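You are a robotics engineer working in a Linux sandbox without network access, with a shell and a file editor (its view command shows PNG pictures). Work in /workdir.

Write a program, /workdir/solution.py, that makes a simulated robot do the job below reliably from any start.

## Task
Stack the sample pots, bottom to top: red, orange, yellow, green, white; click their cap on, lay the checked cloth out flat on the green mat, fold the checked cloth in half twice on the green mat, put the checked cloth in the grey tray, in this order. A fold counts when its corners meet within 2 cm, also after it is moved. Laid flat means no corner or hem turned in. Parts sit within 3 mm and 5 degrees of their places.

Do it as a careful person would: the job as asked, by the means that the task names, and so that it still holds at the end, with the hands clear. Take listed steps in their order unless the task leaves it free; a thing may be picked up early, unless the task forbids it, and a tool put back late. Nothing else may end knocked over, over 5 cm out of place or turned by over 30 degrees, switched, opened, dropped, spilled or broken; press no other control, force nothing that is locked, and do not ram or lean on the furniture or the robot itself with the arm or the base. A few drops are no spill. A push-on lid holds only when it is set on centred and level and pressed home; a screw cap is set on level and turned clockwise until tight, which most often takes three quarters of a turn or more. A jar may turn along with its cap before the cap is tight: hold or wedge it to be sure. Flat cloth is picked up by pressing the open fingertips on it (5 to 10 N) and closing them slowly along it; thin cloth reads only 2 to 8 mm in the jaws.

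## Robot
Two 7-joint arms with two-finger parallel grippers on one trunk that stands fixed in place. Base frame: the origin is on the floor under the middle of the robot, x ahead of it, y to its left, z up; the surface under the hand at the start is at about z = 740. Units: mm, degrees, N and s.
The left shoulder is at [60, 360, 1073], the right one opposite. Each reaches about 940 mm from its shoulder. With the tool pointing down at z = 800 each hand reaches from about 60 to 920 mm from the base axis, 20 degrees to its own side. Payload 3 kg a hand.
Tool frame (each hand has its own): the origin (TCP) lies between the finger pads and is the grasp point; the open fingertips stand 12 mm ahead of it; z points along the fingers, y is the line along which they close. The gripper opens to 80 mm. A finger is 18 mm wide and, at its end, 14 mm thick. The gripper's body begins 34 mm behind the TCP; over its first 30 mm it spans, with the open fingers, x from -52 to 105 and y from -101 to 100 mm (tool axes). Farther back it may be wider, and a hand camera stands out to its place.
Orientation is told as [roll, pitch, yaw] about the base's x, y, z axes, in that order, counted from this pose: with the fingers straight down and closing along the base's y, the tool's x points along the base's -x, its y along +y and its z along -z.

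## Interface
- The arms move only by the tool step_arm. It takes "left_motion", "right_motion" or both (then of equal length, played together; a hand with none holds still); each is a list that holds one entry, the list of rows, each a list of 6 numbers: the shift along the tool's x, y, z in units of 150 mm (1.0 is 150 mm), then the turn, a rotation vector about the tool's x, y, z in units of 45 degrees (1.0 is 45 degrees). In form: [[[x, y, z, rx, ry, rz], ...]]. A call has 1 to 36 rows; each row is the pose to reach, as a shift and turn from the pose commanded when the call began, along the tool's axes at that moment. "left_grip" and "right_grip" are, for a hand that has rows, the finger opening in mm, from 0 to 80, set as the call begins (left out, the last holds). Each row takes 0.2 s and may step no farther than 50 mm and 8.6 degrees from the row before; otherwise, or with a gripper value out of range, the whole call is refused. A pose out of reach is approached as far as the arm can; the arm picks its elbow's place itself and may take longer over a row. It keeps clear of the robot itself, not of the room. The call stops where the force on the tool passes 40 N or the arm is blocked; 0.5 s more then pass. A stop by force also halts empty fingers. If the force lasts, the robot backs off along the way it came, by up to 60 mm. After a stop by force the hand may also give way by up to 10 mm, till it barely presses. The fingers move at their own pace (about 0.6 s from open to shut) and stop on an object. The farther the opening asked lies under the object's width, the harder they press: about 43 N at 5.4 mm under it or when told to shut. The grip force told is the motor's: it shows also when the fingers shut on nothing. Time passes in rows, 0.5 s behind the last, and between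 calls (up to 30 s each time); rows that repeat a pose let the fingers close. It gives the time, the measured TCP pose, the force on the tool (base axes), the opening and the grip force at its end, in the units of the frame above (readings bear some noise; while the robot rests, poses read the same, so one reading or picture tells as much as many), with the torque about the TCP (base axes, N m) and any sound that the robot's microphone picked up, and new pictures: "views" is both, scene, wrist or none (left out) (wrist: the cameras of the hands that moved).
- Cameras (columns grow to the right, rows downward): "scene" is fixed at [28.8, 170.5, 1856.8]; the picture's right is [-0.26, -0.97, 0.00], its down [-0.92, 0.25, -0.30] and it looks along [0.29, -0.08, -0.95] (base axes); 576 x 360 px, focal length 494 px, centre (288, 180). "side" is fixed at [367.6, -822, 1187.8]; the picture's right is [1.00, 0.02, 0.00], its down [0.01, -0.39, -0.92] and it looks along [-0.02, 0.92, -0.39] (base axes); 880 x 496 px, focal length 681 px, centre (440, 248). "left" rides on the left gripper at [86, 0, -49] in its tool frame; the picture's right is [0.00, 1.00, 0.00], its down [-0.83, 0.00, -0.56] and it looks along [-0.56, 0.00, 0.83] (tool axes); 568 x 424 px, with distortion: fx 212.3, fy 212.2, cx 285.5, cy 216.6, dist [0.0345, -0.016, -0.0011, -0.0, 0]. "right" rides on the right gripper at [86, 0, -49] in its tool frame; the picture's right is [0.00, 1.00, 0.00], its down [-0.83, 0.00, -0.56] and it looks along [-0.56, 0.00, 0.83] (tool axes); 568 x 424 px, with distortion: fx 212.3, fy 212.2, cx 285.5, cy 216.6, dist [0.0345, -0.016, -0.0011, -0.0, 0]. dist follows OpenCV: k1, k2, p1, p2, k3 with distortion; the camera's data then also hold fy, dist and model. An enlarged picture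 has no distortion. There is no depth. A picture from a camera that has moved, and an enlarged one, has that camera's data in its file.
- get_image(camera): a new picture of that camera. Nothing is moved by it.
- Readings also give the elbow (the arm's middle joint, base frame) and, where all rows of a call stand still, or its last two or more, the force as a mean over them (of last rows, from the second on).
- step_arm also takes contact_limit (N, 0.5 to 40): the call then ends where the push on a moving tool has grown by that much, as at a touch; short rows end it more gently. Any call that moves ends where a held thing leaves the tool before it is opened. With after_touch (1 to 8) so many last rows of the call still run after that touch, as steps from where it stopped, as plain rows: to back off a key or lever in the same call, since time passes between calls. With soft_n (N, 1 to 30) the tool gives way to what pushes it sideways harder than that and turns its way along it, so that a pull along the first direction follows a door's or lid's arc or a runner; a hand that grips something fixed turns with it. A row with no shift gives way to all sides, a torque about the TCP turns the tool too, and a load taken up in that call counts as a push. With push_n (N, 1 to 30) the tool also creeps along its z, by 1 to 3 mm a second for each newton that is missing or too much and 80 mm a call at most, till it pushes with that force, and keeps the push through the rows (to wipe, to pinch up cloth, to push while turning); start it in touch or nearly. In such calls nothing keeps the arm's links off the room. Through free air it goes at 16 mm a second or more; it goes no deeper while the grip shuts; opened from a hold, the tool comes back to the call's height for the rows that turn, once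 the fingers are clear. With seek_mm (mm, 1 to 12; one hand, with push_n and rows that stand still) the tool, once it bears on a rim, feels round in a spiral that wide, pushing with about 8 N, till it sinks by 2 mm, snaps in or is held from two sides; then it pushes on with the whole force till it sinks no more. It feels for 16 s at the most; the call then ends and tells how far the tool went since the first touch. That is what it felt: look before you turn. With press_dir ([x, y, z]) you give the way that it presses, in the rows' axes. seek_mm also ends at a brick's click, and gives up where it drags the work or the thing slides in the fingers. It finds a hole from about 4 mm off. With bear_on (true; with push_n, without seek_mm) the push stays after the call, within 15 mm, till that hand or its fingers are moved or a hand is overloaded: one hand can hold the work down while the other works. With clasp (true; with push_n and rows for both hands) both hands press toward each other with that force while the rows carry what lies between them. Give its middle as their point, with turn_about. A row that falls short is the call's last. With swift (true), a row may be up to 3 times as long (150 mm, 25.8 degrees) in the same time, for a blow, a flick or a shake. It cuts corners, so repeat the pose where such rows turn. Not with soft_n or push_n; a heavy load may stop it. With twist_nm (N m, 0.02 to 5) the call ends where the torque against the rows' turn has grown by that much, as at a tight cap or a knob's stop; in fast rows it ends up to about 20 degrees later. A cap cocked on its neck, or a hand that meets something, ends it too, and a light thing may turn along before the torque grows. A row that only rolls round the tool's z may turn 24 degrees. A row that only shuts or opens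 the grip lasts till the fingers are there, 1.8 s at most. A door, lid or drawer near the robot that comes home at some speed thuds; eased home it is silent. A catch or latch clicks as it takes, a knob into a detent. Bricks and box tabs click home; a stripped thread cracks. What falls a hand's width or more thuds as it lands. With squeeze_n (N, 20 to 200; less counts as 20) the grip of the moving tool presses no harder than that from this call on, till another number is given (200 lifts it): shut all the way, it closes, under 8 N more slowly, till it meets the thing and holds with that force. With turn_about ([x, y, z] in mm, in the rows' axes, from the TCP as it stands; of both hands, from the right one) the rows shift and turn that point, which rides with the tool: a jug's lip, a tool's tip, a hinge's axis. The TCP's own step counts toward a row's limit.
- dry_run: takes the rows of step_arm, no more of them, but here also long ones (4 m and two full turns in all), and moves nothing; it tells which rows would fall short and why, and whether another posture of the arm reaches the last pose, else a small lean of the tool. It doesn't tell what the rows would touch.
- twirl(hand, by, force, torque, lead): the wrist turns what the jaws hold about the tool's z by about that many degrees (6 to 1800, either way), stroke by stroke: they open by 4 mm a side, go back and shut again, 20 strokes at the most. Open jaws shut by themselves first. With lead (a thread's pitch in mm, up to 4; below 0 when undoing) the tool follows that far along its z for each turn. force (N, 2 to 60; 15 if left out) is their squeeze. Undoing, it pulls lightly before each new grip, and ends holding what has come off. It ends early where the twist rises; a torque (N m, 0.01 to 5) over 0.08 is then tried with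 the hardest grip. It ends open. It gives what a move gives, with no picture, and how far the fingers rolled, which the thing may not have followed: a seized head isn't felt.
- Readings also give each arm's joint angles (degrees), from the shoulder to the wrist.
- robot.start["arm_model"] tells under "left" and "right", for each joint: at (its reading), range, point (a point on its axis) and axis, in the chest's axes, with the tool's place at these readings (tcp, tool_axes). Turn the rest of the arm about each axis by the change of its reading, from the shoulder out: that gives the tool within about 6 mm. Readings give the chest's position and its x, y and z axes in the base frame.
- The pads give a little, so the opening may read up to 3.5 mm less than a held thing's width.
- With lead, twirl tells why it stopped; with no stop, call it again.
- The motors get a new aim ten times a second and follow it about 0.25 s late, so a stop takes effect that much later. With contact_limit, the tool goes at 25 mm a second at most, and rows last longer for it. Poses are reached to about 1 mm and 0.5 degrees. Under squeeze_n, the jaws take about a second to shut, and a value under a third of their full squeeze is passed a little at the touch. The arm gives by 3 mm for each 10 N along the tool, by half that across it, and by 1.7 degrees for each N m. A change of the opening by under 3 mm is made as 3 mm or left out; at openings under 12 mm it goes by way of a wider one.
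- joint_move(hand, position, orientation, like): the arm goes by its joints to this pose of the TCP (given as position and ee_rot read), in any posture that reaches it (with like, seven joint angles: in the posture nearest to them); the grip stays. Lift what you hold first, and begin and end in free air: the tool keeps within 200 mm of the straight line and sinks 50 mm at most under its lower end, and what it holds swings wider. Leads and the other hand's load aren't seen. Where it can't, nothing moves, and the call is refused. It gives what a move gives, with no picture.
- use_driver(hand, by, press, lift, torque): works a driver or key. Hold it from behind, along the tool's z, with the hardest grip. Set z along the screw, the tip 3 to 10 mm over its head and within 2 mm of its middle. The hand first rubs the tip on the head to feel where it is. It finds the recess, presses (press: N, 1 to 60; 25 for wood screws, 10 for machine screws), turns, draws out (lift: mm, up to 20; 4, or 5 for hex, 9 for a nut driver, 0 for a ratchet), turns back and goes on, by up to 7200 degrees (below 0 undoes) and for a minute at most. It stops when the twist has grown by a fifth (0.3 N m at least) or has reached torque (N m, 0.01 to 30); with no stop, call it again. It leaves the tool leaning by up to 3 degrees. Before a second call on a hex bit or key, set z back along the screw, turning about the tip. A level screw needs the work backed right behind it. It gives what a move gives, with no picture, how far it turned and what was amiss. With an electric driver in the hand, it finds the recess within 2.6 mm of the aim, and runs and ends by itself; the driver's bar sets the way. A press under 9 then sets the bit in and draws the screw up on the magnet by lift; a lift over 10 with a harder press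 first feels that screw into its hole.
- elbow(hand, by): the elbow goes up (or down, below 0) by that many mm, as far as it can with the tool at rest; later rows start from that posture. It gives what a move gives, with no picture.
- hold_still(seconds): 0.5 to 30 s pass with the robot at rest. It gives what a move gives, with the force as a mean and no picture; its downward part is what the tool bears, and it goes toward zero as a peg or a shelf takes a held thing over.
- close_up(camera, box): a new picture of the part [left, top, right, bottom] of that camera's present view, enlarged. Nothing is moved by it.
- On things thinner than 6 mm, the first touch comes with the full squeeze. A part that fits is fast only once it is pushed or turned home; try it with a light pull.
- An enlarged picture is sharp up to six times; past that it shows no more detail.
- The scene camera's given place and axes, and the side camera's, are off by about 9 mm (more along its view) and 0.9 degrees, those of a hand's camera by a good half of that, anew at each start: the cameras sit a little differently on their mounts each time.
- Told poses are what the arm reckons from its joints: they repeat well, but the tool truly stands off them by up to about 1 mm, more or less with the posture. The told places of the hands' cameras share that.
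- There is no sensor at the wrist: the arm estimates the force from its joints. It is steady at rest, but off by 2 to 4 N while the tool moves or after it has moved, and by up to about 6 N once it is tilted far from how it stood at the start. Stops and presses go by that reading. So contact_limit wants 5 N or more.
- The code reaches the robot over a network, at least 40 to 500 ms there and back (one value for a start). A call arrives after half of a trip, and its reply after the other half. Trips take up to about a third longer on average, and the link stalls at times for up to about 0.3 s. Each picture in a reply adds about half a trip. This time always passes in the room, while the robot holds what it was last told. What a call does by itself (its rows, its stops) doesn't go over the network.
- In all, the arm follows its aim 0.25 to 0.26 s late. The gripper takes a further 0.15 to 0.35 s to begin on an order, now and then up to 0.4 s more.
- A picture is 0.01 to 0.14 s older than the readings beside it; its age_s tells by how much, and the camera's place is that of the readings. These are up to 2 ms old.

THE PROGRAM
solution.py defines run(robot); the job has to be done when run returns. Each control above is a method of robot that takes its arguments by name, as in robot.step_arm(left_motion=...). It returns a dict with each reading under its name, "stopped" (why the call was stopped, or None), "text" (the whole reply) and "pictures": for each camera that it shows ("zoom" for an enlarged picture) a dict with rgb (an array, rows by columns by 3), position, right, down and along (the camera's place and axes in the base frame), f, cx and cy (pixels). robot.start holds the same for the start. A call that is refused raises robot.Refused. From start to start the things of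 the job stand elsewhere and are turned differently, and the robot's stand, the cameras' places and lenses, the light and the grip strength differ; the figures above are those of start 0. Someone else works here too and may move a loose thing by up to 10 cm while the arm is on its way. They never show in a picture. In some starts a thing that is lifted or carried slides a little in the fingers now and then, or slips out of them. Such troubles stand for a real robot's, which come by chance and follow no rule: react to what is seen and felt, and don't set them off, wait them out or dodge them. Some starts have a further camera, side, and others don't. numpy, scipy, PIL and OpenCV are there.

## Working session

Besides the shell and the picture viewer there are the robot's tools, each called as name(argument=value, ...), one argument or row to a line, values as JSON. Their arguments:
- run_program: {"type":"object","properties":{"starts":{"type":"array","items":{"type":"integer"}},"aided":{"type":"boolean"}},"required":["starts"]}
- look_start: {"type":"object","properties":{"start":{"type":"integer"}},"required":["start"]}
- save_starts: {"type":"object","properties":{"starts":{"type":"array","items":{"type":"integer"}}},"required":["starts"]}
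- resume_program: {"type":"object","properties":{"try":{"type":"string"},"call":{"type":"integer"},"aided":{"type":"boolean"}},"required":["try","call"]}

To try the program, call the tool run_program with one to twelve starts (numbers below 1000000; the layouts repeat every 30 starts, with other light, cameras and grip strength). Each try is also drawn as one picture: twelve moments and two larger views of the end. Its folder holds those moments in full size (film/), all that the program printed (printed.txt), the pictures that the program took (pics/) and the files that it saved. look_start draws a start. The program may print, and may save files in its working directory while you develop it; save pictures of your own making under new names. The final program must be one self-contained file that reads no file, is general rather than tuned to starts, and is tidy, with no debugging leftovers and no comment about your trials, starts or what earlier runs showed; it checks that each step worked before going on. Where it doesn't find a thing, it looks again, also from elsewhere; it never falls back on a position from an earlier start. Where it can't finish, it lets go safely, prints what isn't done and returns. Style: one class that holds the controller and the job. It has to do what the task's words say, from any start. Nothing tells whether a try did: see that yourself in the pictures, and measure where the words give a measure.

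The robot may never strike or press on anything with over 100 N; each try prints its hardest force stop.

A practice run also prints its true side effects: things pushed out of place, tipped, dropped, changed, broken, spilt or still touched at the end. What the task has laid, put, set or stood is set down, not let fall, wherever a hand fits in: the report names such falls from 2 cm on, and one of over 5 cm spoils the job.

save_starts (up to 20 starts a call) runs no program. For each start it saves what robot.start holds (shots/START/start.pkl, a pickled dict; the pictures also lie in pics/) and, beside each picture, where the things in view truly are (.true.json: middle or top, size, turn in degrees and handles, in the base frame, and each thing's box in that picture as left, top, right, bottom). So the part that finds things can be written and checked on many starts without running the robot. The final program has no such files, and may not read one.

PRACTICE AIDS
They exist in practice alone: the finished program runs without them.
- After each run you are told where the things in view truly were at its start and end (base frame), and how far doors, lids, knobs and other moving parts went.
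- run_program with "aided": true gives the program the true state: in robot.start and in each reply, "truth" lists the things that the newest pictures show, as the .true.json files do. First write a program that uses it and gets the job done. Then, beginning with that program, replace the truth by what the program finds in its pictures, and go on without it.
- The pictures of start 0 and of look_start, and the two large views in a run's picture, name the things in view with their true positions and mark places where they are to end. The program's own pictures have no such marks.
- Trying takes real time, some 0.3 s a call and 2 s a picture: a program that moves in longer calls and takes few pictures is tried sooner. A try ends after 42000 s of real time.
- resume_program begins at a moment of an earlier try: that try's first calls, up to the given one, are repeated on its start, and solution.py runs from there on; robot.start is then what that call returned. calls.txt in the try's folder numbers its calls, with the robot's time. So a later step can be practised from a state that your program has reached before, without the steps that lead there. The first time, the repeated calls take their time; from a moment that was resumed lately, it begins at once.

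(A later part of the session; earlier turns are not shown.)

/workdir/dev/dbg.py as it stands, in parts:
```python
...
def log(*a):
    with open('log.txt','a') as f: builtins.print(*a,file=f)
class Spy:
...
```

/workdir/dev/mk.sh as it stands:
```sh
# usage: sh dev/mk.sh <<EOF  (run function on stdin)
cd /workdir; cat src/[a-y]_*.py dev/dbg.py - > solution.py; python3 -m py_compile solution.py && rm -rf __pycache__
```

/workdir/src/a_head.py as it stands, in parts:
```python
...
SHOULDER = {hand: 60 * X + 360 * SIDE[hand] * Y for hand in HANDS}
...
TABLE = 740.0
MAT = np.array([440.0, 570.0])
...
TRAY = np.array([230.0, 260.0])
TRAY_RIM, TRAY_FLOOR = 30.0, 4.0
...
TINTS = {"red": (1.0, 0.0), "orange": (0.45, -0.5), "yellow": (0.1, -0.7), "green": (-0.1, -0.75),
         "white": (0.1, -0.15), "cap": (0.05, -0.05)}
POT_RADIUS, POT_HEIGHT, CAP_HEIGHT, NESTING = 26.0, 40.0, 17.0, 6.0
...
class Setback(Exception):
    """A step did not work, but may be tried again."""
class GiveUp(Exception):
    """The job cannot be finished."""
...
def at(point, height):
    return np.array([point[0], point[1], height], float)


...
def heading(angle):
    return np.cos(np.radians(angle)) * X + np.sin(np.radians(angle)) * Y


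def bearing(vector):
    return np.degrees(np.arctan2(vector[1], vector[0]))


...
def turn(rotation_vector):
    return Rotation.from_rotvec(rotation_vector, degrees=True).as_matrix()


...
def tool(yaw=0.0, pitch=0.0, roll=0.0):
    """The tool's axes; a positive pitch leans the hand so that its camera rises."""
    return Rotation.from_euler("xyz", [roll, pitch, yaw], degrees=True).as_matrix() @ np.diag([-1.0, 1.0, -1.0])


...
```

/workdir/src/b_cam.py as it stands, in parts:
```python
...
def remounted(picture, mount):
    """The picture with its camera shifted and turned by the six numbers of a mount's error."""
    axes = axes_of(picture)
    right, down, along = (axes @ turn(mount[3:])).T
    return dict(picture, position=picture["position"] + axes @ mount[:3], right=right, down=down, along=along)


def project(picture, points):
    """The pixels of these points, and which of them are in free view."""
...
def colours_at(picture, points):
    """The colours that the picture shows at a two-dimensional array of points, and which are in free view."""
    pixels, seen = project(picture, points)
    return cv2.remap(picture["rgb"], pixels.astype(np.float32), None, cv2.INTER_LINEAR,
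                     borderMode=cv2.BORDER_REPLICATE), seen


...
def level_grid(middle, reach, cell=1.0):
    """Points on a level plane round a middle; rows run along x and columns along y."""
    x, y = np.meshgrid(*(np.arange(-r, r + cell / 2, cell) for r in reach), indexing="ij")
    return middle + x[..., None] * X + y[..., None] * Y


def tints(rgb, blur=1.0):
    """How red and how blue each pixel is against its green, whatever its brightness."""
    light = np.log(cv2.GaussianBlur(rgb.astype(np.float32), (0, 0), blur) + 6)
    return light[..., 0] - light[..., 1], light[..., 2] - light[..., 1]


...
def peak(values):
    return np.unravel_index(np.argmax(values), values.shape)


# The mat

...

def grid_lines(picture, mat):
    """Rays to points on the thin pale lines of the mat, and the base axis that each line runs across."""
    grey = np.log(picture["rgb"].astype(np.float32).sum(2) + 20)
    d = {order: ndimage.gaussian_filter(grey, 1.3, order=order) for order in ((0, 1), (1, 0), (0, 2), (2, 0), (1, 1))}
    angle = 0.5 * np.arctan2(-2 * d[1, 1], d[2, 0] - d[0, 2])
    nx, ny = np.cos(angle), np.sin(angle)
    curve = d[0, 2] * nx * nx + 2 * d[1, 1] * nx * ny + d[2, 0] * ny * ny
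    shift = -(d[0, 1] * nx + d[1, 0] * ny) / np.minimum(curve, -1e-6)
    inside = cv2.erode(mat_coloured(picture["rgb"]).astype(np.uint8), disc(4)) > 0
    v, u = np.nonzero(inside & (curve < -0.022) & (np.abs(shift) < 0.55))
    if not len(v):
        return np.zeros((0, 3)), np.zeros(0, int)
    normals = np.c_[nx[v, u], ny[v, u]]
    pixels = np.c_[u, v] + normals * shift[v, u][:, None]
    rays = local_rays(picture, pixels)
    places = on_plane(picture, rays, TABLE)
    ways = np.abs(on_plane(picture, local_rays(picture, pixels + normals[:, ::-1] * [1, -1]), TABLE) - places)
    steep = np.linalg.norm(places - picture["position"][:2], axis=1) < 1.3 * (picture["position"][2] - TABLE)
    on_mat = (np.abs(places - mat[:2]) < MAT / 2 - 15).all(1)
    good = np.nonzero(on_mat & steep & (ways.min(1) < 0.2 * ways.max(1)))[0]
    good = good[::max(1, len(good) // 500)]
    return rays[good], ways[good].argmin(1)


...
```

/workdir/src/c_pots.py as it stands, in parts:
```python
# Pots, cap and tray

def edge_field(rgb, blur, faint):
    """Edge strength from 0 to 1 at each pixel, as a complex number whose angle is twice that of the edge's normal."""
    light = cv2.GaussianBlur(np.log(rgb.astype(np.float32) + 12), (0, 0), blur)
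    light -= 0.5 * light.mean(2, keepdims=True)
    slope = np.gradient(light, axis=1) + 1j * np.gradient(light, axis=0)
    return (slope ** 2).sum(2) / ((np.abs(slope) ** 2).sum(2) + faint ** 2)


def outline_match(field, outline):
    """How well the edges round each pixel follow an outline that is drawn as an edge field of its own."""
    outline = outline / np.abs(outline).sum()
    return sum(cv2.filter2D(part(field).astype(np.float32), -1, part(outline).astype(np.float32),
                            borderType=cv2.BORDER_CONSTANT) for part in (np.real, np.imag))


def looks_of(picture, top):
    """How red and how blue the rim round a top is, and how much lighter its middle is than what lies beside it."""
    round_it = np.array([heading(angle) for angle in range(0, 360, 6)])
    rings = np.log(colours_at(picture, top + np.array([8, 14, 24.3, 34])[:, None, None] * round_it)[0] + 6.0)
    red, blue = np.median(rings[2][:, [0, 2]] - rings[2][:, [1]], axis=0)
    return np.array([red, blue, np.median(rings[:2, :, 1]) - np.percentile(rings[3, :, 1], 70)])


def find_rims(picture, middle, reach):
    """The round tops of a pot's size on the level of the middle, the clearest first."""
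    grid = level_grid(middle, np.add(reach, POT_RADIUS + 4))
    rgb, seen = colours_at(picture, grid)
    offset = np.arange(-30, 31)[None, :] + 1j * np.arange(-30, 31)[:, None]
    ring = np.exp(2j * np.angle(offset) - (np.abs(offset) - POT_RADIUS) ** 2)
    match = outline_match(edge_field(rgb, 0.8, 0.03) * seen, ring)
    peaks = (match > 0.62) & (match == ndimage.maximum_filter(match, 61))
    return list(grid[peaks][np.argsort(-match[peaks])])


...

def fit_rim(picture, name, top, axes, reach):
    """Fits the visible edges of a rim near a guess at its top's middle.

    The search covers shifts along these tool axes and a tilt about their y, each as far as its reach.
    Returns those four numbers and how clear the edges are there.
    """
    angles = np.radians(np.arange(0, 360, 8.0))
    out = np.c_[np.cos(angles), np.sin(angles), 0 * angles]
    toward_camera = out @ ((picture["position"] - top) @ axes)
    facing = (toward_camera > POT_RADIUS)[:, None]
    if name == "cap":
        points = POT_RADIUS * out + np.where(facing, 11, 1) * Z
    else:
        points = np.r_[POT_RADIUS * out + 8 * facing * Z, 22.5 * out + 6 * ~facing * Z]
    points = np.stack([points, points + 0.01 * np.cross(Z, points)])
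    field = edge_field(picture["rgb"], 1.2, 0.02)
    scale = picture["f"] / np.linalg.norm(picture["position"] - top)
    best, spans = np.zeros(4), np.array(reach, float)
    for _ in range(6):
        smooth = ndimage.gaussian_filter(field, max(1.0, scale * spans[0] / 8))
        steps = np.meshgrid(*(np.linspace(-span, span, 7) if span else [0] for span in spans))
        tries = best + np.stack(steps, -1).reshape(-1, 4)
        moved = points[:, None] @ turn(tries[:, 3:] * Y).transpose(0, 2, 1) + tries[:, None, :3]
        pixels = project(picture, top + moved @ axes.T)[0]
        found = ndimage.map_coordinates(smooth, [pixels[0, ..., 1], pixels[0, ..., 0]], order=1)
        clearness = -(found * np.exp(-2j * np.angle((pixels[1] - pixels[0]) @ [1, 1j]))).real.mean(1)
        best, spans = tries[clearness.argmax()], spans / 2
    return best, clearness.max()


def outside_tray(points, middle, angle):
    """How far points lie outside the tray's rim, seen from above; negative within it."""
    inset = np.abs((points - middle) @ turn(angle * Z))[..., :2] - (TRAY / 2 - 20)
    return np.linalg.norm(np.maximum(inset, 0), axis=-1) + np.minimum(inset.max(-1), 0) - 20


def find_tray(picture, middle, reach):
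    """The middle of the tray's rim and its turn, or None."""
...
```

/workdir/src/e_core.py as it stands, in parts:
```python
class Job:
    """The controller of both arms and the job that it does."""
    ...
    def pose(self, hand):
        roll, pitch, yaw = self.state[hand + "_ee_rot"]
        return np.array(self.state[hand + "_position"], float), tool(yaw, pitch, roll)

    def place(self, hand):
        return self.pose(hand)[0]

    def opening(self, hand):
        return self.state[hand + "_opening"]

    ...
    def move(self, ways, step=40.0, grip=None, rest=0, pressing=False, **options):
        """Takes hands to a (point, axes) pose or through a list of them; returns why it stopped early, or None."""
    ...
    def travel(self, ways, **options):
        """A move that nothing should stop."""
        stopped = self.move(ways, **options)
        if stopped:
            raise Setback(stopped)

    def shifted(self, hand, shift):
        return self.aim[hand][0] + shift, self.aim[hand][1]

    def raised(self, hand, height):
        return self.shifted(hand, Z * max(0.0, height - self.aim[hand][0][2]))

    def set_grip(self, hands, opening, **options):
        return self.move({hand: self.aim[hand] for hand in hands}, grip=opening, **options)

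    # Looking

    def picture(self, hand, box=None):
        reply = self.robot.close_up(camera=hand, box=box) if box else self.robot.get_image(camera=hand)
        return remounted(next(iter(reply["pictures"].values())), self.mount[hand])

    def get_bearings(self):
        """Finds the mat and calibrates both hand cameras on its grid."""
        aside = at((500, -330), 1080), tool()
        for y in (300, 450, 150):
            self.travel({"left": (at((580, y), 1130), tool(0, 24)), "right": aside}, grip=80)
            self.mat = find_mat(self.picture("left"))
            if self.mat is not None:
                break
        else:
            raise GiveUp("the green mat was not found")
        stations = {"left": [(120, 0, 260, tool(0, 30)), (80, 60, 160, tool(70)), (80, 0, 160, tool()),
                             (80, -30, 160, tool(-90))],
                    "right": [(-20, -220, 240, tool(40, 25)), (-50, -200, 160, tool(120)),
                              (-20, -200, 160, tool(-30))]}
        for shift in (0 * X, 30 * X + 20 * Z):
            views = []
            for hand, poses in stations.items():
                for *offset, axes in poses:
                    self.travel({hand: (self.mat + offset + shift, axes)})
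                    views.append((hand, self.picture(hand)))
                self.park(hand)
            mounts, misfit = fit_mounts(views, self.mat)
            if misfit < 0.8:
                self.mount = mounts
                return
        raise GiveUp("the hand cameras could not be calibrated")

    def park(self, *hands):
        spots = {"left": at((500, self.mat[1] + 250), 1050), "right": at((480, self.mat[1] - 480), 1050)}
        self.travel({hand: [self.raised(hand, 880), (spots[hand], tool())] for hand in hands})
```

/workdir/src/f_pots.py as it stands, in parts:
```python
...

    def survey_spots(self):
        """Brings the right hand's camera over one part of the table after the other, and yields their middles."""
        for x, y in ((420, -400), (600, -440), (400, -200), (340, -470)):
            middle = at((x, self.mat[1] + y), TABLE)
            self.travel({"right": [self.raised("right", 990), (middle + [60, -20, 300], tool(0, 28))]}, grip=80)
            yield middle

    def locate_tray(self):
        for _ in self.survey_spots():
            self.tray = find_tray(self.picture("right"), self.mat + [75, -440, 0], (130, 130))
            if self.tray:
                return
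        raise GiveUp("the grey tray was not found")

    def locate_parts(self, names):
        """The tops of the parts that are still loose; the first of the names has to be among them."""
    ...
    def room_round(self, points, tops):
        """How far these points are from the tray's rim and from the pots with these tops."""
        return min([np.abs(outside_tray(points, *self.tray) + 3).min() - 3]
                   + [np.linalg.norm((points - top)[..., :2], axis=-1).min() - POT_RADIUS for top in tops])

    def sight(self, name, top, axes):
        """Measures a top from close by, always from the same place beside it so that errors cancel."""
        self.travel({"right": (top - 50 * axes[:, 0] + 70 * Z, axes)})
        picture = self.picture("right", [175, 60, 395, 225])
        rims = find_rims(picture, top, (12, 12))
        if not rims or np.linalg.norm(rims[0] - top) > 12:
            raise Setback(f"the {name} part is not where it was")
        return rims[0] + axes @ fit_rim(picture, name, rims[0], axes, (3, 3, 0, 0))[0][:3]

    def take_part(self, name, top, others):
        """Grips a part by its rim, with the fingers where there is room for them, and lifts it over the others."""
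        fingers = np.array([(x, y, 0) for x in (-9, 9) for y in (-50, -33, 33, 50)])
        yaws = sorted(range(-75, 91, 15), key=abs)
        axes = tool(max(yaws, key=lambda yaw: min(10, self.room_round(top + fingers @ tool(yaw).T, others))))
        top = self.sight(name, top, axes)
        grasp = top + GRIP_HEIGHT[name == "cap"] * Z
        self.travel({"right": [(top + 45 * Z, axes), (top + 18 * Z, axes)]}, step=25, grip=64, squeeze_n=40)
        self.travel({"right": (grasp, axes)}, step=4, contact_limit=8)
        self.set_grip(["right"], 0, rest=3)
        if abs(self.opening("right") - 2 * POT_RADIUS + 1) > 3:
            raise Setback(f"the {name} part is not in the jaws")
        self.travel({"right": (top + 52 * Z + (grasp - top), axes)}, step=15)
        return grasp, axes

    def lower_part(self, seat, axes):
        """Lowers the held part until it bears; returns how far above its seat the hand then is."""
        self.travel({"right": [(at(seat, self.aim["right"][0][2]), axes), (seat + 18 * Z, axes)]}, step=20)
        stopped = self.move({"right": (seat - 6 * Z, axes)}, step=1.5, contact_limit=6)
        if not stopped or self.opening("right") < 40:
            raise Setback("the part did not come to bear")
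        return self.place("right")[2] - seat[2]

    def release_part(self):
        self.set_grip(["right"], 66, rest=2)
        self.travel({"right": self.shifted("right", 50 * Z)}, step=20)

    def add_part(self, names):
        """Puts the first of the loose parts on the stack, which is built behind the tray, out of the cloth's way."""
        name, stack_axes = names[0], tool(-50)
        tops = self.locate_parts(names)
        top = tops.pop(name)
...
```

View /workdir/pics/m.png

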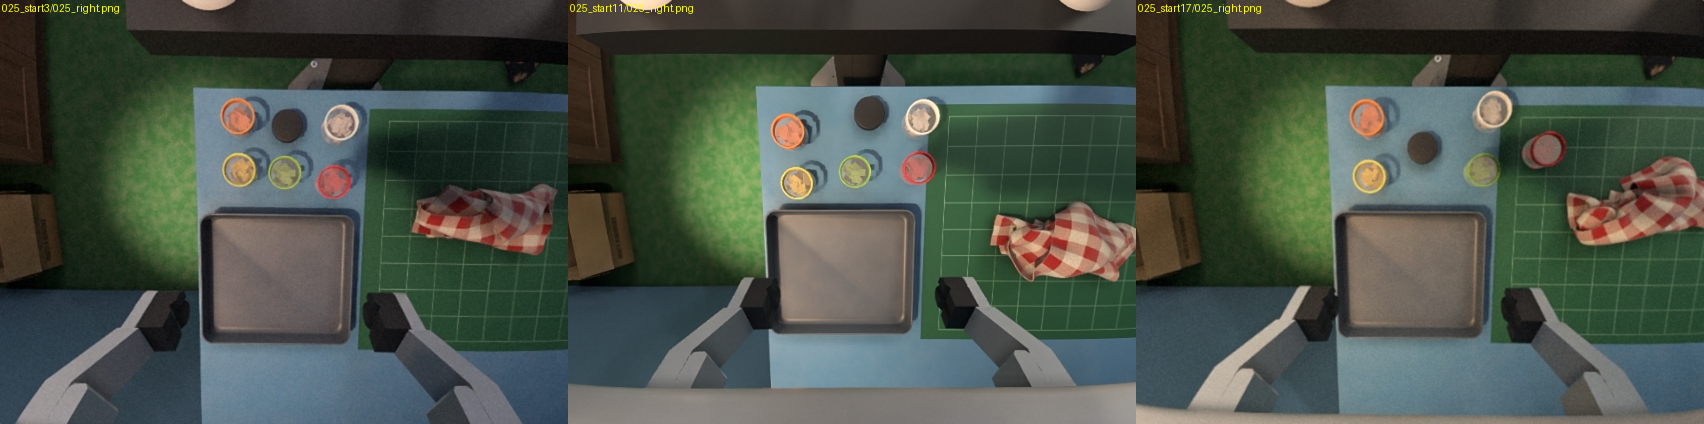

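```bash
cd /workdir && python3 - <<'E'
s=open('src/c_pots.py').read()
a=s.index('def outside_tray')
s=s[:a]
s=s.replace('# Pots, cap and tray','# Pots and cap')
a=s.index('def outline_match'); b=s.index('def looks_of')
s=s[:a]+s[b:]
s=s.replace('''    match = outline_match(edge_field(rgb, 0.8, 0.03) * seen, ring)
''','''    field = edge_field(rgb, 0.8, 0.03) * seen
    match = (correlate(field.real, ring.real) + correlate(field.imag, ring.imag)) / np.abs(ring).sum()
''')
open('src/c_pots.py','w').write(s)
s=open('src/b_cam.py').read()
a=s.index('# The mat'); b=s.index('def grid_lines')
s=s[:a]+'''def correlate(values, pattern):
    return cv2.filter2D(values.astype(np.float32), -1, pattern.astype(np.float32), borderType=cv2.BORDER_CONSTANT)


# Mat and tray

def mat_coloured(rgb):
    red, blue = tints(rgb, 2.0)
    return (red < -0.08) & (blue < -0.03)


def tray_coloured(rgb):
    return tints(rgb)[0] > -0.08


def outside(points, middle, angle, size):
    """How far points lie outside a level rectangle, seen from above; negative within it."""
    return (np.abs((points - middle) @ turn(angle * Z))[..., :2] - size / 2).max(-1)


def find_rectangle(picture, coloured, middle, angles, size):
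    """The middle, turn and size of a rectangle that has this colour and none of it round about, or None."""
    cell, band = 3, 21
    grid = level_grid(middle, size, cell)
    rgb, seen = colours_at(picture, grid)
    signs = np.where(coloured(rgb), 1, -1) * seen
    best, clearest = None, 0.5
    for angle in angles:
        distance = outside(level_grid(0 * Z, (360, 360), cell), 0 * Z, angle, size)
        pattern = -np.sign(distance) * (np.abs(distance) < band)
        match = correlate(signs, pattern) / np.abs(pattern).sum()
        if match.max() > clearest:
            best, clearest = (grid[peak(match)], angle, size), match.max()
    return best


def find_mat(picture):
    found = find_rectangle(picture, mat_coloured, at(picture["position"], TABLE), [0], MAT)
    return found[0] if found else None


'''+s[b:]
open('src/b_cam.py','w').write(s)
s=open('src/e_core.py').read()
s=s.replace('''            self.mat = find_mat(self.picture("left"))
''','''            overview = self.picture("left")
            self.mat = find_mat(overview)
''').replace('''                self.mount = mounts
''','''                self.mount = mounts
                refined = find_mat(remounted(overview, mounts["left"]))
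                self.mat = self.mat if refined is None else refined
''')
s=s.replace('''    # Looking
''','''    def untwist(self, hand):
        """Brings the elbow back up if the arm has swung it aside to reach a place near its shoulder."""
        if abs(self.state[hand + "_joint angles"][2]) > 45:
            like = [bearing(self.place(hand) - SHOULDER[hand]), 0, 0, 120, 0, 60, 0]
            try:
                self.state = self.robot.joint_move(hand=hand, position=self.state[hand + "_position"],
                                                   orientation=self.state[hand + "_ee_rot"], like=[*map(float, like)])
            except self.robot.Refused:
                return
            self.aim[hand] = self.pose(hand)

    # Looking
''')
s=s.replace('''        self.travel({hand: [self.raised(hand, 880), (spots[hand], tool())] for hand in hands})

''','''        self.travel({hand: [self.raised(hand, 880), (spots[hand], tool())] for hand in hands})
        for hand in hands:
            self.untwist(hand)
''')
open('src/e_core.py','w').write(s)

s=open('src/f_pots.py').read()
s=s.replace('''    def survey_spots(self):
        """Brings the right hand's camera over one part of the table after the other, and yields their middles."""
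        for x, y in ((420, -400), (600, -440), (400, -200), (340, -470)):
            middle = at((x, self.mat[1] + y), TABLE)
            self.travel({"right": [self.raised("right", 990), (middle + [60, -20, 300], tool(0, 28))]}, grip=80)
            yield middle

    def locate_tray(self):
        for _ in self.survey_spots():
            self.tray = find_tray(self.picture("right"), self.mat + [75, -440, 0], (130, 130))
''','''    def survey(self, *offsets):
        """Brings the right hand's camera over one place after the other, given from the mat, and yields them."""
        for offset in offsets:
            middle = self.mat + at(offset, 0)
            self.travel({"right": [self.raised("right", 990), (middle + [60, -20, 300], tool(0, 28))]}, grip=80)
            self.untwist("right")
            yield middle

    def locate_tray(self):
        for middle in self.survey((100, -420), (30, -380), (130, -330)):
            self.tray = find_rectangle(self.picture("right"), tray_coloured, middle + TRAY_RIM * Z,
                                       range(-30, 31, 2), TRAY)
''').replace('self.survey_spots()','self.survey((-80, -400), (100, -440), (-100, -200), (-160, -470))').replace('outside_tray(','outside(')
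a=s.index('    def sight')
s=s[:a]+'''    def sight(self, name, top, axes):
        """Measures a top from close by, always from the same place beside it so that errors cancel.

        Returns its place on the expected level, and how much higher it seems to be.
        """
        self.travel({"right": (top - 50 * axes[:, 0] + 70 * Z, axes)})
        picture = self.picture("right", [175, 60, 395, 225])
        rims = find_rims(picture, top, (12, 12))
        if not rims or np.linalg.norm(rims[0] - top) > 12:
            raise Setback(f"the {name} part is not where it was")
        return (rims[0] + fit_rim(picture, name, rims[0], (3, 3, 0)), fit_rim(picture, name, rims[0], (4, 4, 8))[2])

    def take_part(self, name, top, axes):
        """Grips a part by its rim and lifts it clear of the others; returns where the TCP is from its top."""
        self.travel({"right": [(top + 45 * Z, axes), (top + 18 * Z, axes)]}, step=25, grip=64, squeeze_n=50)
        self.travel({"right": (top + (1.0 if name == "cap" else -8.0) * Z, axes)}, step=4, contact_limit=8)
        hold = self.place("right") - top
        self.set_grip(["right"], 0, rest=3)
        if abs(self.opening("right") - 2 * POT_RADIUS + 1) > 3:
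            raise Setback(f"the {name} part is not in the jaws")
        self.travel({"right": self.shifted("right", 52 * Z)}, step=15)
        return hold - (hold @ axes[:, 1]) * axes[:, 1]

    def lower_part(self, seat, axes):
        """Lowers the held part until it bears; returns how far above its seat the TCP then is."""
        self.travel({"right": [(at(seat, self.aim["right"][0][2]), axes), (seat + 18 * Z, axes)]}, step=20)
        aim = at(self.aim["right"][0] + seat - self.place("right"), seat[2])
        stopped = self.move({"right": [(aim + 12 * Z, axes), (aim - 8 * Z, axes)]}, step=1.5, contact_limit=6)
        if not stopped or self.opening("right") < 40:
            raise Setback("the part did not come to bear")
        return self.place("right")[2] - seat[2]

    def release_part(self):
        self.set_grip(["right"], 66, rest=2)
        self.move({"right": self.shifted("right", 50 * Z)}, step=20)

    def carry_part(self, point, axes):
        """Carries the held part level and low, and changes its height only beside the stack."""
        here = self.aim["right"][0]
        beside = max(here, point, key=lambda end: end[0]) - 110 * X
        self.travel({"right": [(at(beside, here[2]), axes), (at(beside, point[2]), axes), (point, axes)]}, step=30)

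    def click_cap(self):
        """Presses down on the cap; tells whether it was heard to snap in."""
        before = self.aim["right"]
        self.move({"right": self.shifted("right", -24 * Z)}, step=1.5, contact_limit=32, pressing=True)
        heard = self.state["text"].partition("heard")[2]
        self.move({"right": before}, step=5)
        return "snap" in heard or "click" in heard

    def add_part(self, names):
        """Puts the first of the loose parts on the stack, which is built behind the tray, out of the cloth's way."""
        name, stack_axes = names[0], tool(-50)
        others = self.locate_parts(names)
        home = others.pop(name)
        fingers = np.array([(x, y, 0) for x in (-9, 9) for y in (-50, -33, 33, 50)])
        home_axes = max((tool(yaw) for yaw in sorted(range(-75, 91, 15), key=abs)),
                        key=lambda axes: min(10, self.room_round(home + fingers @ axes.T, others.values())))
        home = self.sight(name, home, home_axes)[0]
        if self.stack:
            goal = self.stack[-1] + ((CAP_HEIGHT if name == "cap" else POT_HEIGHT) - NESTING) * Z
        else:
            sites = [self.mat + [x, y, POT_HEIGHT] for y in (-510, -400) for x in (255, 280)]
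            goal = max(sites, key=lambda site: min(55, self.room_round(site, others.values())))
        hold = self.take_part(name, home, home_axes)
        self.carry_part(goal + 45 * Z, stack_axes)
        if self.stack:
            self.stack[-1] = self.sight("topmost", self.stack[-1], stack_axes)[0]
            goal = at(self.stack[-1] + np.clip(self.stack[0] - self.stack[-1], -0.3, 0.3), goal[2])
        short = self.lower_part(goal + hold, stack_axes)
        log('short', short, hold)
        if short < (4.5 if name == "cap" else 2.5) or not self.stack:
            clicked = name != "cap" or self.click_cap()
            self.release_part()
            top, rise = self.sight(name, goal, stack_axes)
            log('placed', name, top - goal, rise, clicked)
            if not self.stack or (clicked and np.linalg.norm(top - goal) < 2.5 and abs(rise) < 4):
                self.stack.append(top)
                return
            hold = self.take_part(name, top, stack_axes)
        self.travel({"right": self.raised("right", goal[2] + 30)}, step=15)
        self.carry_part(home + 50 * Z, home_axes)
        self.lower_part(home + hold, home_axes)
        raise Setback(f"the {name} part did not settle in its seat")

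    def stack_pots(self):
        self.locate_tray()
        names = list(TINTS)
        for index in range(len(names)):
            for _ in range(6):
                try:
                    self.add_part(names[index:])
                    break
                except Setback as reason:
                    log('SETBACK', reason)
                    self.release_part()
            else:
                raise GiveUp(f"the {names[index]} part could not be stacked")

'''
open('src/f_pots.py','w').write(s)
s=open('src/c_pots.py').read()
a=s.index('def fit_rim')
s=s[:a]+'''def fit_rim(picture, name, top, reach):
    """The shift of a top, within this reach, at which the visible edges of its rim fit the picture best."""
    out = np.array([heading(angle) for angle in range(0, 360, 8)])
    facing = (out @ (picture["position"] - top) > POT_RADIUS)[:, None]
    if name == "cap":
        points = POT_RADIUS * out - np.where(facing, 11, 3) * Z
    else:
        points = np.r_[POT_RADIUS * out - 8 * facing * Z, 22.5 * out - 6 * ~facing * Z]
    points = top + np.stack([points, points + 0.01 * np.cross(Z, points)])
    field = edge_field(picture["rgb"], 1.2, 0.02)
    scale = picture["f"] / np.linalg.norm(picture["position"] - top)
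    best, spans = np.zeros(3), np.array(reach, float)
    for _ in range(6):
        smooth = ndimage.gaussian_filter(field, max(1.0, scale * spans[0] / 8))
        steps = np.meshgrid(*(np.linspace(-span, span, 7) if span else [0] for span in spans))
        tries = best + np.stack(steps, -1).reshape(-1, 3)
        pixels = project(picture, points[:, None] + tries[:, None])[0]
        found = ndimage.map_coordinates(smooth, [pixels[0, ..., 1], pixels[0, ..., 0]], order=1)
        clearness = -(found * np.exp(-2j * np.angle((pixels[1] - pixels[0]) @ [1, 1j]))).real.mean(1)
        best, spans = tries[clearness.argmax()], spans / 2
    return best


'''
open('src/c_pots.py','w').write(s)
E
cat > dev/r_pots.py <<'E'
def run(robot):
    j=Job(Spy(robot)); j.get_bearings(); T=j.robot.truth
    try: j.stack_pots(); j.park('right')
    finally:
        log('END mat',j.mat,'tray',j.tray,T['grey tray']['centre'])
        log('END',*[f"{k[0]}{t['centre']}{t['tilt']}" for k,t in T.items() if 'pot' in k])
E
sh dev/mk.sh < dev/r_pots.py
```

```text
(no output)
```

run_program(
  starts=[3,10,18,41,5,8],
  aided=true,
)

```text
start 3: the program ran to its end; ended at 214 s after 125 calls; force stops 0; side effects: none; picture: runs/026_start3/film.png
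truly, at the start (base frame, mm): red sample pot middle [404.0, -155.0, 760.0], turned -146.0 degrees; orange sample pot middle [307.0, -307.0, 760.0], turned 158.0 degrees; yellow sample pot middle [388.0, -306.0, 760.0], turned -86.0 degrees; green sample pot middle [391.0, -233.0, 760.0], turned -90.0 degrees; white sample pot middle [314.0, -147.0, 760.0], turned 46.0 degrees; black pot cap middle [311.0, -230.0, 748.0], turned 179.0 degrees; checked cloth middle [459.0, 93.0, 766.0], its own corners [[442.0, 54.0, 741.0], [490.0, -5.0, 743.0], [411.0, 74.0, 766.0], [412.0, 249.0, 741.0]], 16% lying open; green mat top [498.0, 195.0, 740.0], turned -90.0 degrees; grey tray top [573.0, -245.0, 744.0], turned -90.0 degrees; grey tray middle [573.0, -245.0, 755.0], turned -90.0 degrees
truly, at the end (base frame, mm): red sample pot middle [752.0, -317.0, 760.0], turned 134.0 degrees; orange sample pot middle [752.0, -318.0, 794.0], turned 153.0 degrees; yellow sample pot middle [751.0, -318.0, 828.0], turned -91.0 degrees; green sample pot middle [751.0, -319.0, 862.0], turned -140.0 degrees; white sample pot middle [751.0, -318.0, 896.0], turned 26.0 degrees; black pot cap middle [751.0, -318.0, 919.0], turned 130.0 degrees; checked cloth middle [459.0, 93.0, 766.0], its own corners [[442.0, 54.0, 741.0], [490.0, -5.0, 743.0], [411.0, 74.0, 766.0], [412.0, 249.0, 741.0]], 16% lying open; green mat top [498.0, 195.0, 740.0], turned -90.0 degrees; grey tray top [573.0, -245.0, 744.0], turned -90.0 degrees; grey tray middle [573.0, -245.0, 755.0], turned -90.0 degrees; yellow t-shirt middle [392.0, 644.0, 770.0], its own corners (two of the hem, then the upper outer ends) [[314.0, 665.0, 742.0], [380.0, 616.0, 744.0], [379.0, 559.0, 741.0], [337.0, 734.0, 741.0]],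 the middle of its top edge [490.0, 620.0, 749.0], 17% lying open

start 10: the program ran to its end; ended at 209 s after 125 calls; force stops 0; side effects: none; picture: runs/026_start10/film.png
truly, at the start (base frame, mm): red sample pot middle [381.0, -111.0, 760.0], turned 122.0 degrees; orange sample pot middle [314.0, -329.0, 760.0], turned 170.0 degrees; yellow sample pot middle [397.0, -328.0, 760.0], turned -89.0 degrees; green sample pot middle [403.0, -243.0, 760.0], turned 41.0 degrees; white sample pot middle [288.0, -123.0, 760.0], turned 13.0 degrees; black pot cap middle [271.0, -242.0, 748.0], turned -64.0 degrees; checked cloth middle [443.0, 205.0, 763.0], its own corners [[420.0, 169.0, 741.0], [469.0, 107.0, 746.0], [404.0, 223.0, 764.0], [417.0, 388.0, 743.0]], 19% lying open; green mat top [498.0, 195.0, 740.0], turned -90.0 degrees; grey tray top [573.0, -245.0, 744.0], turned -90.0 degrees; grey tray middle [573.0, -245.0, 755.0], turned -90.0 degrees
truly, at the end (base frame, mm): red sample pot middle [754.0, -320.0, 760.0], turned 72.0 degrees; orange sample pot middle [754.0, -320.0, 794.0], turned 120.0 degrees; yellow sample pot middle [754.0, -319.0, 828.0], turned -110.0 degrees; green sample pot middle [753.0, -319.0, 862.0], turned -9.0 degrees; white sample pot middle [754.0, -319.0, 896.0], turned -39.0 degrees; black pot cap middle [754.0, -319.0, 919.0], turned -113.0 degrees; checked cloth middle [443.0, 205.0, 763.0], its own corners [[420.0, 169.0, 741.0], [469.0, 107.0, 746.0], [404.0, 223.0, 764.0], [417.0, 388.0, 743.0]], 19% lying open; green mat top [498.0, 195.0, 740.0], turned -90.0 degrees; grey tray top [573.0, -245.0, 744.0], turned -90.0 degrees; grey tray middle [573.0, -245.0, 755.0], turned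 -90.0 degrees; yellow t-shirt middle [392.0, 644.0, 770.0], its own corners (two of the hem, then the upper outer ends) [[314.0, 665.0, 742.0], [380.0, 616.0, 744.0], [379.0, 559.0, 741.0], [337.0, 734.0, 741.0]], the middle of its top edge [490.0, 620.0, 749.0], 17% lying open

start 18: the program ran to its end; ended at 355 s after 205 calls; force stops 0; side effects: none; picture: runs/026_start18/film.png
truly, at the start (base frame, mm): red sample pot middle [409.0, -18.0, 760.0], turned -89.0 degrees; orange sample pot middle [302.0, -277.0, 760.0], turned -150.0 degrees; yellow sample pot middle [396.0, -226.0, 760.0], turned 165.0 degrees; green sample pot middle [368.0, -137.0, 760.0], turned -38.0 degrees; white sample pot middle [307.0, -9.0, 760.0], turned -45.0 degrees; black pot cap middle [274.0, -120.0, 748.0], turned 140.0 degrees; checked cloth middle [413.0, 290.0, 766.0], its own corners [[378.0, 261.0, 741.0], [457.0, 184.0, 741.0], [371.0, 227.0, 756.0], [360.0, 468.0, 741.0]], 18% lying open; green mat top [498.0, 295.0, 740.0], turned -90.0 degrees; grey tray top [573.0, -145.0, 744.0], turned -90.0 degrees; grey tray middle [573.0, -145.0, 755.0], turned -90.0 degrees; yellow t-shirt middle [392.0, 744.0, 770.0], its own corners (two of the hem, then the upper outer ends) [[314.0, 765.0, 742.0], [380.0, 716.0, 744.0], [379.0, 659.0, 741.0], [337.0, 834.0, 741.0]], the middle of its top edge [490.0, 720.0, 749.0], 17% lying open
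truly, at the end (base frame, mm): red sample pot middle [751.0, -217.0, 760.0], turned -139.0 degrees; orange sample pot middle [751.0, -218.0, 794.0], turned 159.0 degrees; yellow sample pot middle [750.0, -217.0, 828.0], turned 121.0 degrees; green sample pot middle [750.0, -216.0, 862.0], turned -87.0 degrees; white sample pot middle [750.0, -217.0, 896.0], turned -95.0 degrees; black pot cap middle [750.0, -217.0, 919.0], turned 85.0 degrees; checked cloth middle [413.0, 290.0, 766.0], its own corners [[378.0, 261.0, 741.0], [457.0, 184.0, 741.0], [371.0, 227.0, 756.0], [360.0, 468.0, 741.0]], 18% lying open; green mat top [498.0, 295.0, 740.0], turned -90.0 degrees; grey tray top [573.0, -145.0, 744.0], turned -90.0 degrees; grey tray middle [573.0, -145.0, 755.0], turned -90.0 degrees; yellow t-shirt middle [392.0, 744.0, 770.0], its own corners (two of the hem, then the upper outer ends) [[314.0, 765.0, 742.0], [380.0, 716.0, 744.0], [379.0, 659.0, 741.0], [337.0, 834.0, 741.0]], the middle of its top edge [490.0, 720.0, 749.0], 17% lying open

start 41: the program crashed; ended at 103 s after 80 calls; force stops 0; side effects: none; picture: runs/026_start41/film.png
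truly, at the start (base frame, mm): red sample pot middle [389.0, 85.0, 760.0], turned 9.0 degrees; orange sample pot middle [332.0, -127.0, 760.0], turned 19.0 degrees; yellow sample pot middle [414.0, -115.0, 760.0], turned 77.0 degrees; green sample pot middle [395.0, -20.0, 760.0], turned -93.0 degrees; white sample pot middle [312.0, 87.0, 760.0], turned -88.0 degrees; black pot cap middle [297.0, 5.0, 748.0], turned 179.0 degrees; checked cloth middle [515.0, 342.0, 766.0], its own corners [[478.0, 311.0, 741.0], [527.0, 231.0, 744.0], [480.0, 369.0, 741.0], [505.0, 519.0, 741.0]], 18% lying open; green mat top [498.0, 395.0, 740.0], turned -90.0 degrees; grey tray top [573.0, -45.0, 744.0], turned -90.0 degrees; grey tray middle [573.0, -45.0, 755.0], turned -90.0 degrees; yellow t-shirt middle [392.0, 844.0, 770.0], its own corners (two of the hem, then the upper outer ends) [[314.0, 865.0, 742.0], [381.0, 816.0, 744.0], [380.0, 759.0, 741.0], [337.0, 934.0, 741.0]], the middle of its top edge [490.0, 820.0, 749.0], 17% lying open
truly, at the end (base frame, mm): red sample pot middle [389.0, 85.0, 760.0], turned 9.0 degrees; orange sample pot middle [332.0, -127.0, 760.0], turned 19.0 degrees; yellow sample pot middle [414.0, -115.0, 760.0], turned 77.0 degrees; green sample pot middle [395.0, -20.0, 760.0], turned -93.0 degrees; white sample pot middle [312.0, 87.0, 760.0], turned -88.0 degrees; black pot cap middle [297.0, 5.0, 748.0], turned 179.0 degrees; checked cloth middle [515.0, 342.0, 766.0], its own corners [[478.0, 311.0, 741.0], [527.0, 231.0, 744.0], [480.0, 369.0, 741.0], [505.0, 519.0, 741.0]], 18% lying open; grey tray top [573.0, -45.0, 744.0], turned -90.0 degrees; yellow t-shirt middle [392.0, 844.0, 770.0], its own corners (two of the hem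, then the upper outer ends) [[314.0, 865.0, 742.0], [381.0, 816.0, 744.0], [380.0, 759.0, 741.0], [337.0, 934.0, 741.0]], the middle of its top edge [490.0, 820.0, 749.0], 17% lying open; grey tray middle [573.0, -45.0, 755.0], turned -90.0 degrees
Traceback (most recent call last):
  File "solution.py", line 613, in run
    try: j.stack_pots(); j.park('right')
         ~~~~~~~~~~~~^^
  File "solution.py", line 578, in stack_pots
    raise GiveUp(f"the {names[index]} part could not be stacked")
<run_path>.GiveUp: the red part could not be stacked

start 5: the program ran to its end; ended at 278 s after 153 calls; force stops 0; side effects: none; picture: runs/026_start5/film.png
truly, at the start (base frame, mm): red sample pot middle [391.0, -14.0, 760.0], turned 168.0 degrees; orange sample pot middle [322.0, -239.0, 760.0], turned -19.0 degrees; yellow sample pot middle [408.0, -247.0, 760.0], turned -89.0 degrees; green sample pot middle [407.0, -95.0, 760.0], turned -73.0 degrees; white sample pot middle [297.0, -32.0, 760.0], turned 74.0 degrees; black pot cap middle [328.0, -135.0, 748.0], turned 13.0 degrees; checked cloth middle [473.0, 310.0, 764.0], its own corners [[437.0, 271.0, 741.0], [506.0, 219.0, 747.0], [414.0, 277.0, 744.0], [383.0, 428.0, 741.0]], 18% lying open; green mat top [498.0, 295.0, 740.0], turned -90.0 degrees; grey tray top [573.0, -145.0, 744.0], turned -90.0 degrees; grey tray middle [573.0, -145.0, 755.0], turned -90.0 degrees
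truly, at the end (base frame, mm): red sample pot middle [751.0, -218.0, 760.0], turned 119.0 degrees; orange sample pot middle [751.0, -218.0, 794.0], turned -69.0 degrees; yellow sample pot middle [751.0, -218.0, 828.0], turned -138.0 degrees; green sample pot middle [750.0, -217.0, 862.0], turned -122.0 degrees; white sample pot middle [750.0, -218.0, 896.0], turned 24.0 degrees; black pot cap middle [750.0, -218.0, 919.0], turned -37.0 degrees; checked cloth middle [473.0, 310.0, 764.0], its own corners [[437.0, 271.0, 741.0], [506.0, 219.0, 747.0], [414.0, 277.0, 744.0], [383.0, 428.0, 741.0]], 18% lying open; green mat top [498.0, 295.0, 740.0], turned -90.0 degrees; grey tray top [573.0, -145.0, 744.0], turned -90.0 degrees; grey tray middle [573.0, -145.0, 755.0], turned -90.0 degrees; yellow t-shirt middle [391.0, 745.0, 770.0], its own corners (two of the hem, then the upper outer ends) [[314.0, 766.0, 742.0], [380.0, 716.0, 744.0], [379.0, 659.0, 741.0], [336.0, 834.0, 741.0]], the middle of its top edge [490.0, 720.0, 749.0], 17% lying open

start 8: the program ran to its end; ended at 217 s after 123 calls; force stops 1, the hardest at 40 N; side effects: none; picture: runs/026_start8/film.png
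truly, at the start (base frame, mm): red sample pot middle [397.0, 17.0, 760.0], turned -23.0 degrees; orange sample pot middle [322.0, -185.0, 760.0], turned -80.0 degrees; yellow sample pot middle [404.0, -174.0, 760.0], turned 61.0 degrees; green sample pot middle [391.0, -77.0, 760.0], turned -114.0 degrees; white sample pot middle [302.0, 39.0, 760.0], turned -103.0 degrees; black pot cap middle [299.0, -55.0, 748.0], turned -153.0 degrees; checked cloth middle [486.0, 278.0, 764.0], its own corners [[459.0, 250.0, 741.0], [525.0, 181.0, 741.0], [432.0, 258.0, 772.0], [423.0, 429.0, 741.0]], 17% lying open; green mat top [498.0, 345.0, 740.0], turned -90.0 degrees; grey tray top [573.0, -95.0, 744.0], turned -90.0 degrees; grey tray middle [573.0, -95.0, 755.0], turned -90.0 degrees
truly, at the end (base frame, mm): red sample pot middle [752.0, -165.0, 760.0], turned -73.0 degrees; orange sample pot middle [752.0, -165.0, 794.0], turned -131.0 degrees; yellow sample pot middle [753.0, -165.0, 828.0], turned 11.0 degrees; green sample pot middle [752.0, -165.0, 862.0], turned -164.0 degrees; white sample pot middle [752.0, -165.0, 896.0], turned -153.0 degrees; black pot cap middle [752.0, -165.0, 919.0], turned 157.0 degrees; checked cloth middle [486.0, 278.0, 764.0], its own corners [[459.0, 250.0, 741.0], [525.0, 181.0, 741.0], [432.0, 258.0, 772.0], [423.0, 429.0, 741.0]], 17% lying open; green mat top [498.0, 345.0, 740.0], turned -90.0 degrees; grey tray top [573.0, -95.0, 744.0], turned -90.0 degrees; grey tray middle [573.0, -95.0, 755.0], turned -90.0 degrees; yellow t-shirt middle [391.0, 795.0, 770.0], its own corners (two of the hem, then the upper outer ends) [[314.0, 816.0, 742.0], [380.0, 766.0, 744.0], [379.0, 709.0, 741.0], [336.0, 884.0, 741.0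]], the middle of its top edge [490.0, 770.0, 749.0], 17% lying open
```

```bash
cd /workdir && for d in runs/026_*; do echo $d; grep -E "^short|placed|SETBACK|left the tool|END|untwist|limit" $d/log.txt | sed -E 's/([0-9]\.[0-9])[0-9]+/\1/g' | cut -c1-190 | tr '\n' ';'; echo; done
```

```text
runs/026_start10
short -0.0 [ 0.7  0.  -8.2];placed red [1.  0.2 0. ] 2.2 True;short -0.3 [-0.6  0.  -8.2];placed orange [ 1.3 -0.8  0. ] 1.1 True;#54 92.6 untwist<survey r[ 478.7 -229.5 1039.9] [ 0.3 27.7 -0.2] F0.0 o79.9 j3=8 ;short 0.0 [ 0.5 -0.3 -7.5];placed yellow [0.  0.9 0. ] 1.2 True;short -1.5 [ 0.1  0.  -7.3];placed green [ 1.3 -1.1  0. ] 1.4 True;short 0.0 [ 0.1  0.  -7.9];placed white [0.7 1.2 0. ] 1.4 True;short -0.1 [-0.5  0.   1.5];placed cap [0.4 0.6 0. ] 1.1 True;#125 209.2 untwist<park r[ 479.7 -288.8 1049.9] [ 0.  -0.6 -0.4] F2.0 o66.2 j3=10 ;END mat [498.1 191.3 740. ] tray (array([ 575.1, -242.7,  770. ]), 0, array([230., 260.])) [573.0, -245.0, 755.0];END r[754.0, -320.0, 760.0]0 o[754.0, -320.0, 794.0]0 y[754.0, -319.0, 828.0]0 g[753.0, -319.0, 862.0]0 w[754.0, -319.0, 896.0]0 b[754.0, -319.0, 919.0]0;
runs/026_start18
short 0.0 [ 0.   0.  -7.8];placed red [0.3 0.  0. ] -0.5 True;SETBACK the orange part is not where it was;short -0.3 [-0.4  0.  -8.4];placed orange [-0.6 -1.   0. ] -0.5 True;short 0.0 [-0.3  0.  -8.1];placed yellow [0.3 0.1 0. ] -0.6 True;short -0.1 [-0.8  0.  -8.4];placed green [0.1 0.2 0. ] -0.6 True;short 0.0 [ 0.9  0.  -7.3];placed white [0.6 0.2 0. ] -0.5 True;short 4.8 [0.4 0.  0.9];SETBACK the cap part did not settle in its seat;short 5.2 [0.3 0.  0.8];SETBACK the cap part did not settle in its seat;short 7.5 [0.4 0.  1.1];SETBACK the cap part did not settle in its seat;short 9.3 [-0.   0.   0.5];SETBACK the cap part did not settle in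 its seat;short 1.1 [0.2 0.  1.3];placed cap [-0.5 -0.8  0. ] -8.8e-16 True;END mat [495.5 292.8 740. ] tray (array([ 572.5, -147.2,  770. ]), -2, array([230., 260.])) [573.0, -145.0, 755.0];END r[751.0, -217.0, 760.0]0 o[751.0, -218.0, 794.0]0 y[750.0, -217.0, 828.0]0 g[750.0, -216.0, 862.0]0 w[750.0, -217.0, 896.0]0 b[750.0, -217.0, 919.0]0;
runs/026_start3
short -0.1 [ 0.7  0.4 -8.1];placed red [1.  0.3 0. ] -0.2 True;short 0.7 [-0.2  0.2 -7. ];placed orange [ 0.2 -0.4  0. ] 0.8 True;#54 93.8 untwist<survey r[ 477.7 -227.6 1041. ] [ 0.2 28.2 -0.1] F-0.5 o79.4 j3=7 ;short -0.6 [-0.   0.  -8.1];placed yellow [-0.2 -0.5  0. ] -0.4 True;short -0.3 [-1.   0.  -8.9];placed green [-0.3 -0.5  0. ] -0.7 True;short -0.1 [-0.3  0.2 -7.3];placed white [-0.9 -0.3  0. ] -0.5 True;short 1.7 [-0.7  0.   0.5];placed cap [-0.3  0.3  0. ] 1.3 True;#125 213.5 untwist<park r[ 481.8 -287.9 1051.3] [ 0.2  0.3 -0.1] F0.0 o65.7 j3=10 ;END mat [495.6 192.4 740. ] tray (array([ 572.6, -244.6,  770. ]), 0, array([230., 260.])) [573.0, -245.0, 755.0];END r[752.0, -317.0, 760.0]0 o[752.0, -318.0, 794.0]0 y[751.0, -318.0, 828.0]0 g[751.0, -319.0, 862.0]0 w[751.0, -318.0, 896.0]0 b[751.0, -318.0, 919.0]0;
runs/026_start41
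SETBACK not all loose pots were found;SETBACK not all loose pots were found;SETBACK not all loose pots were found;SETBACK not all loose pots were found;SETBACK not all loose pots were found;SETBACK not all loose pots were found;END mat [496.3 389.5 740. ] tray (array([573.3, -32.5, 770. ]), 2, array([230., 260.])) [573.0, -45.0, 755.0];END r[389.0, 85.0, 760.0]0 o[332.0, -127.0, 760.0]0 y[414.0, -115.0, 760.0]0 g[395.0, -20.0, 760.0]0 w[312.0, 87.0, 760.0]0 b[297.0, 5.0, 748.0]0;
runs/026_start5
SETBACK the red part is not in the jaws;short -0.1 [ 0.1  0.  -7.8];placed red [ 0.1 -0.3  0. ] 0.0 True;short 0.0 [-1.1  0.  -8. ];placed orange [-0.2 -0.5  0. ] 0.0 True;#63 121.7 untwist<survey r[ 474.9 -128.1 1041.5] [ 0.2 28.2  0. ] F1.8 o80.2 j3=18 ;SETBACK not all loose pots were found;short -0.1 [ 0.8  0.  -8.1];placed yellow [1.2 0.3 0. ] -0.1 True;short 0.3 [-0.1  0.  -8.1];placed green [ 0.2 -0.4  0. ] 0.0 True;SETBACK not all loose pots were found;short -0.3 [-0.8  0.  -7.9];placed white [ 0.1 -0.7  0. ] -0.0 True;short 1.3 [-0.1  0.   1.2];placed cap [-0.6  0.8  0. ] -0.1 True;END mat [495.1 292.  740. ] tray (array([ 569.1, -130. ,  770. ]), 2, array([230., 260.])) [573.0, -145.0, 755.0];END r[751.0, -218.0, 760.0]0 o[751.0, -218.0, 794.0]0 y[751.0, -218.0, 828.0]0 g[750.0, -217.0, 862.0]0 w[750.0, -218.0, 896.0]0 b[750.0, -218.0, 919.0]0;
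runs/026_start8
short 0.0 [ 0.3  0.  -8.3];placed red [0.6 1.  0. ] 0.0 True;short -0.6 [ 0.1  0.  -8.6];placed orange [-0.3  0.4  0. ] -0.2 True;short -0.8 [-1.   0.  -8.7];placed yellow [0.3 0.5 0. ] -0.0 True;short 0.1 [-0.7  0.  -7.7];placed green [-0.1 -0.2  0. ] -0.2 True;short -0.2 [ 0.5  0.  -8.3];placed white [0.2 0.5 0. ] -0.4 True;short 1.0 [0.  0.  0.7];#117 208.1 click_cap<add_part r[ 752.9 -164.7  928. ] [  0.6   0.  -49.9] F0.6 o50.2 j3=-2 heard: snap  stopped in row 11 (right hand): the force on the tool passed its limit at 40 N ;placed cap [ 0.1 -0.   0. ] 0.5 True;END mat [495.7 344.5 740. ] tray (array([572.7, -95.5, 770. ]), 0, array([230., 260.])) [573.0, -95.0, 755.0];END r[752.0, -165.0, 760.0]0 o[752.0, -165.0, 794.0]0 y[753.0, -165.0, 828.0]0 g[752.0, -165.0, 862.0]0 w[752.0, -165.0, 896.0]0 b[752.0, -165.0, 919.0]0;
```

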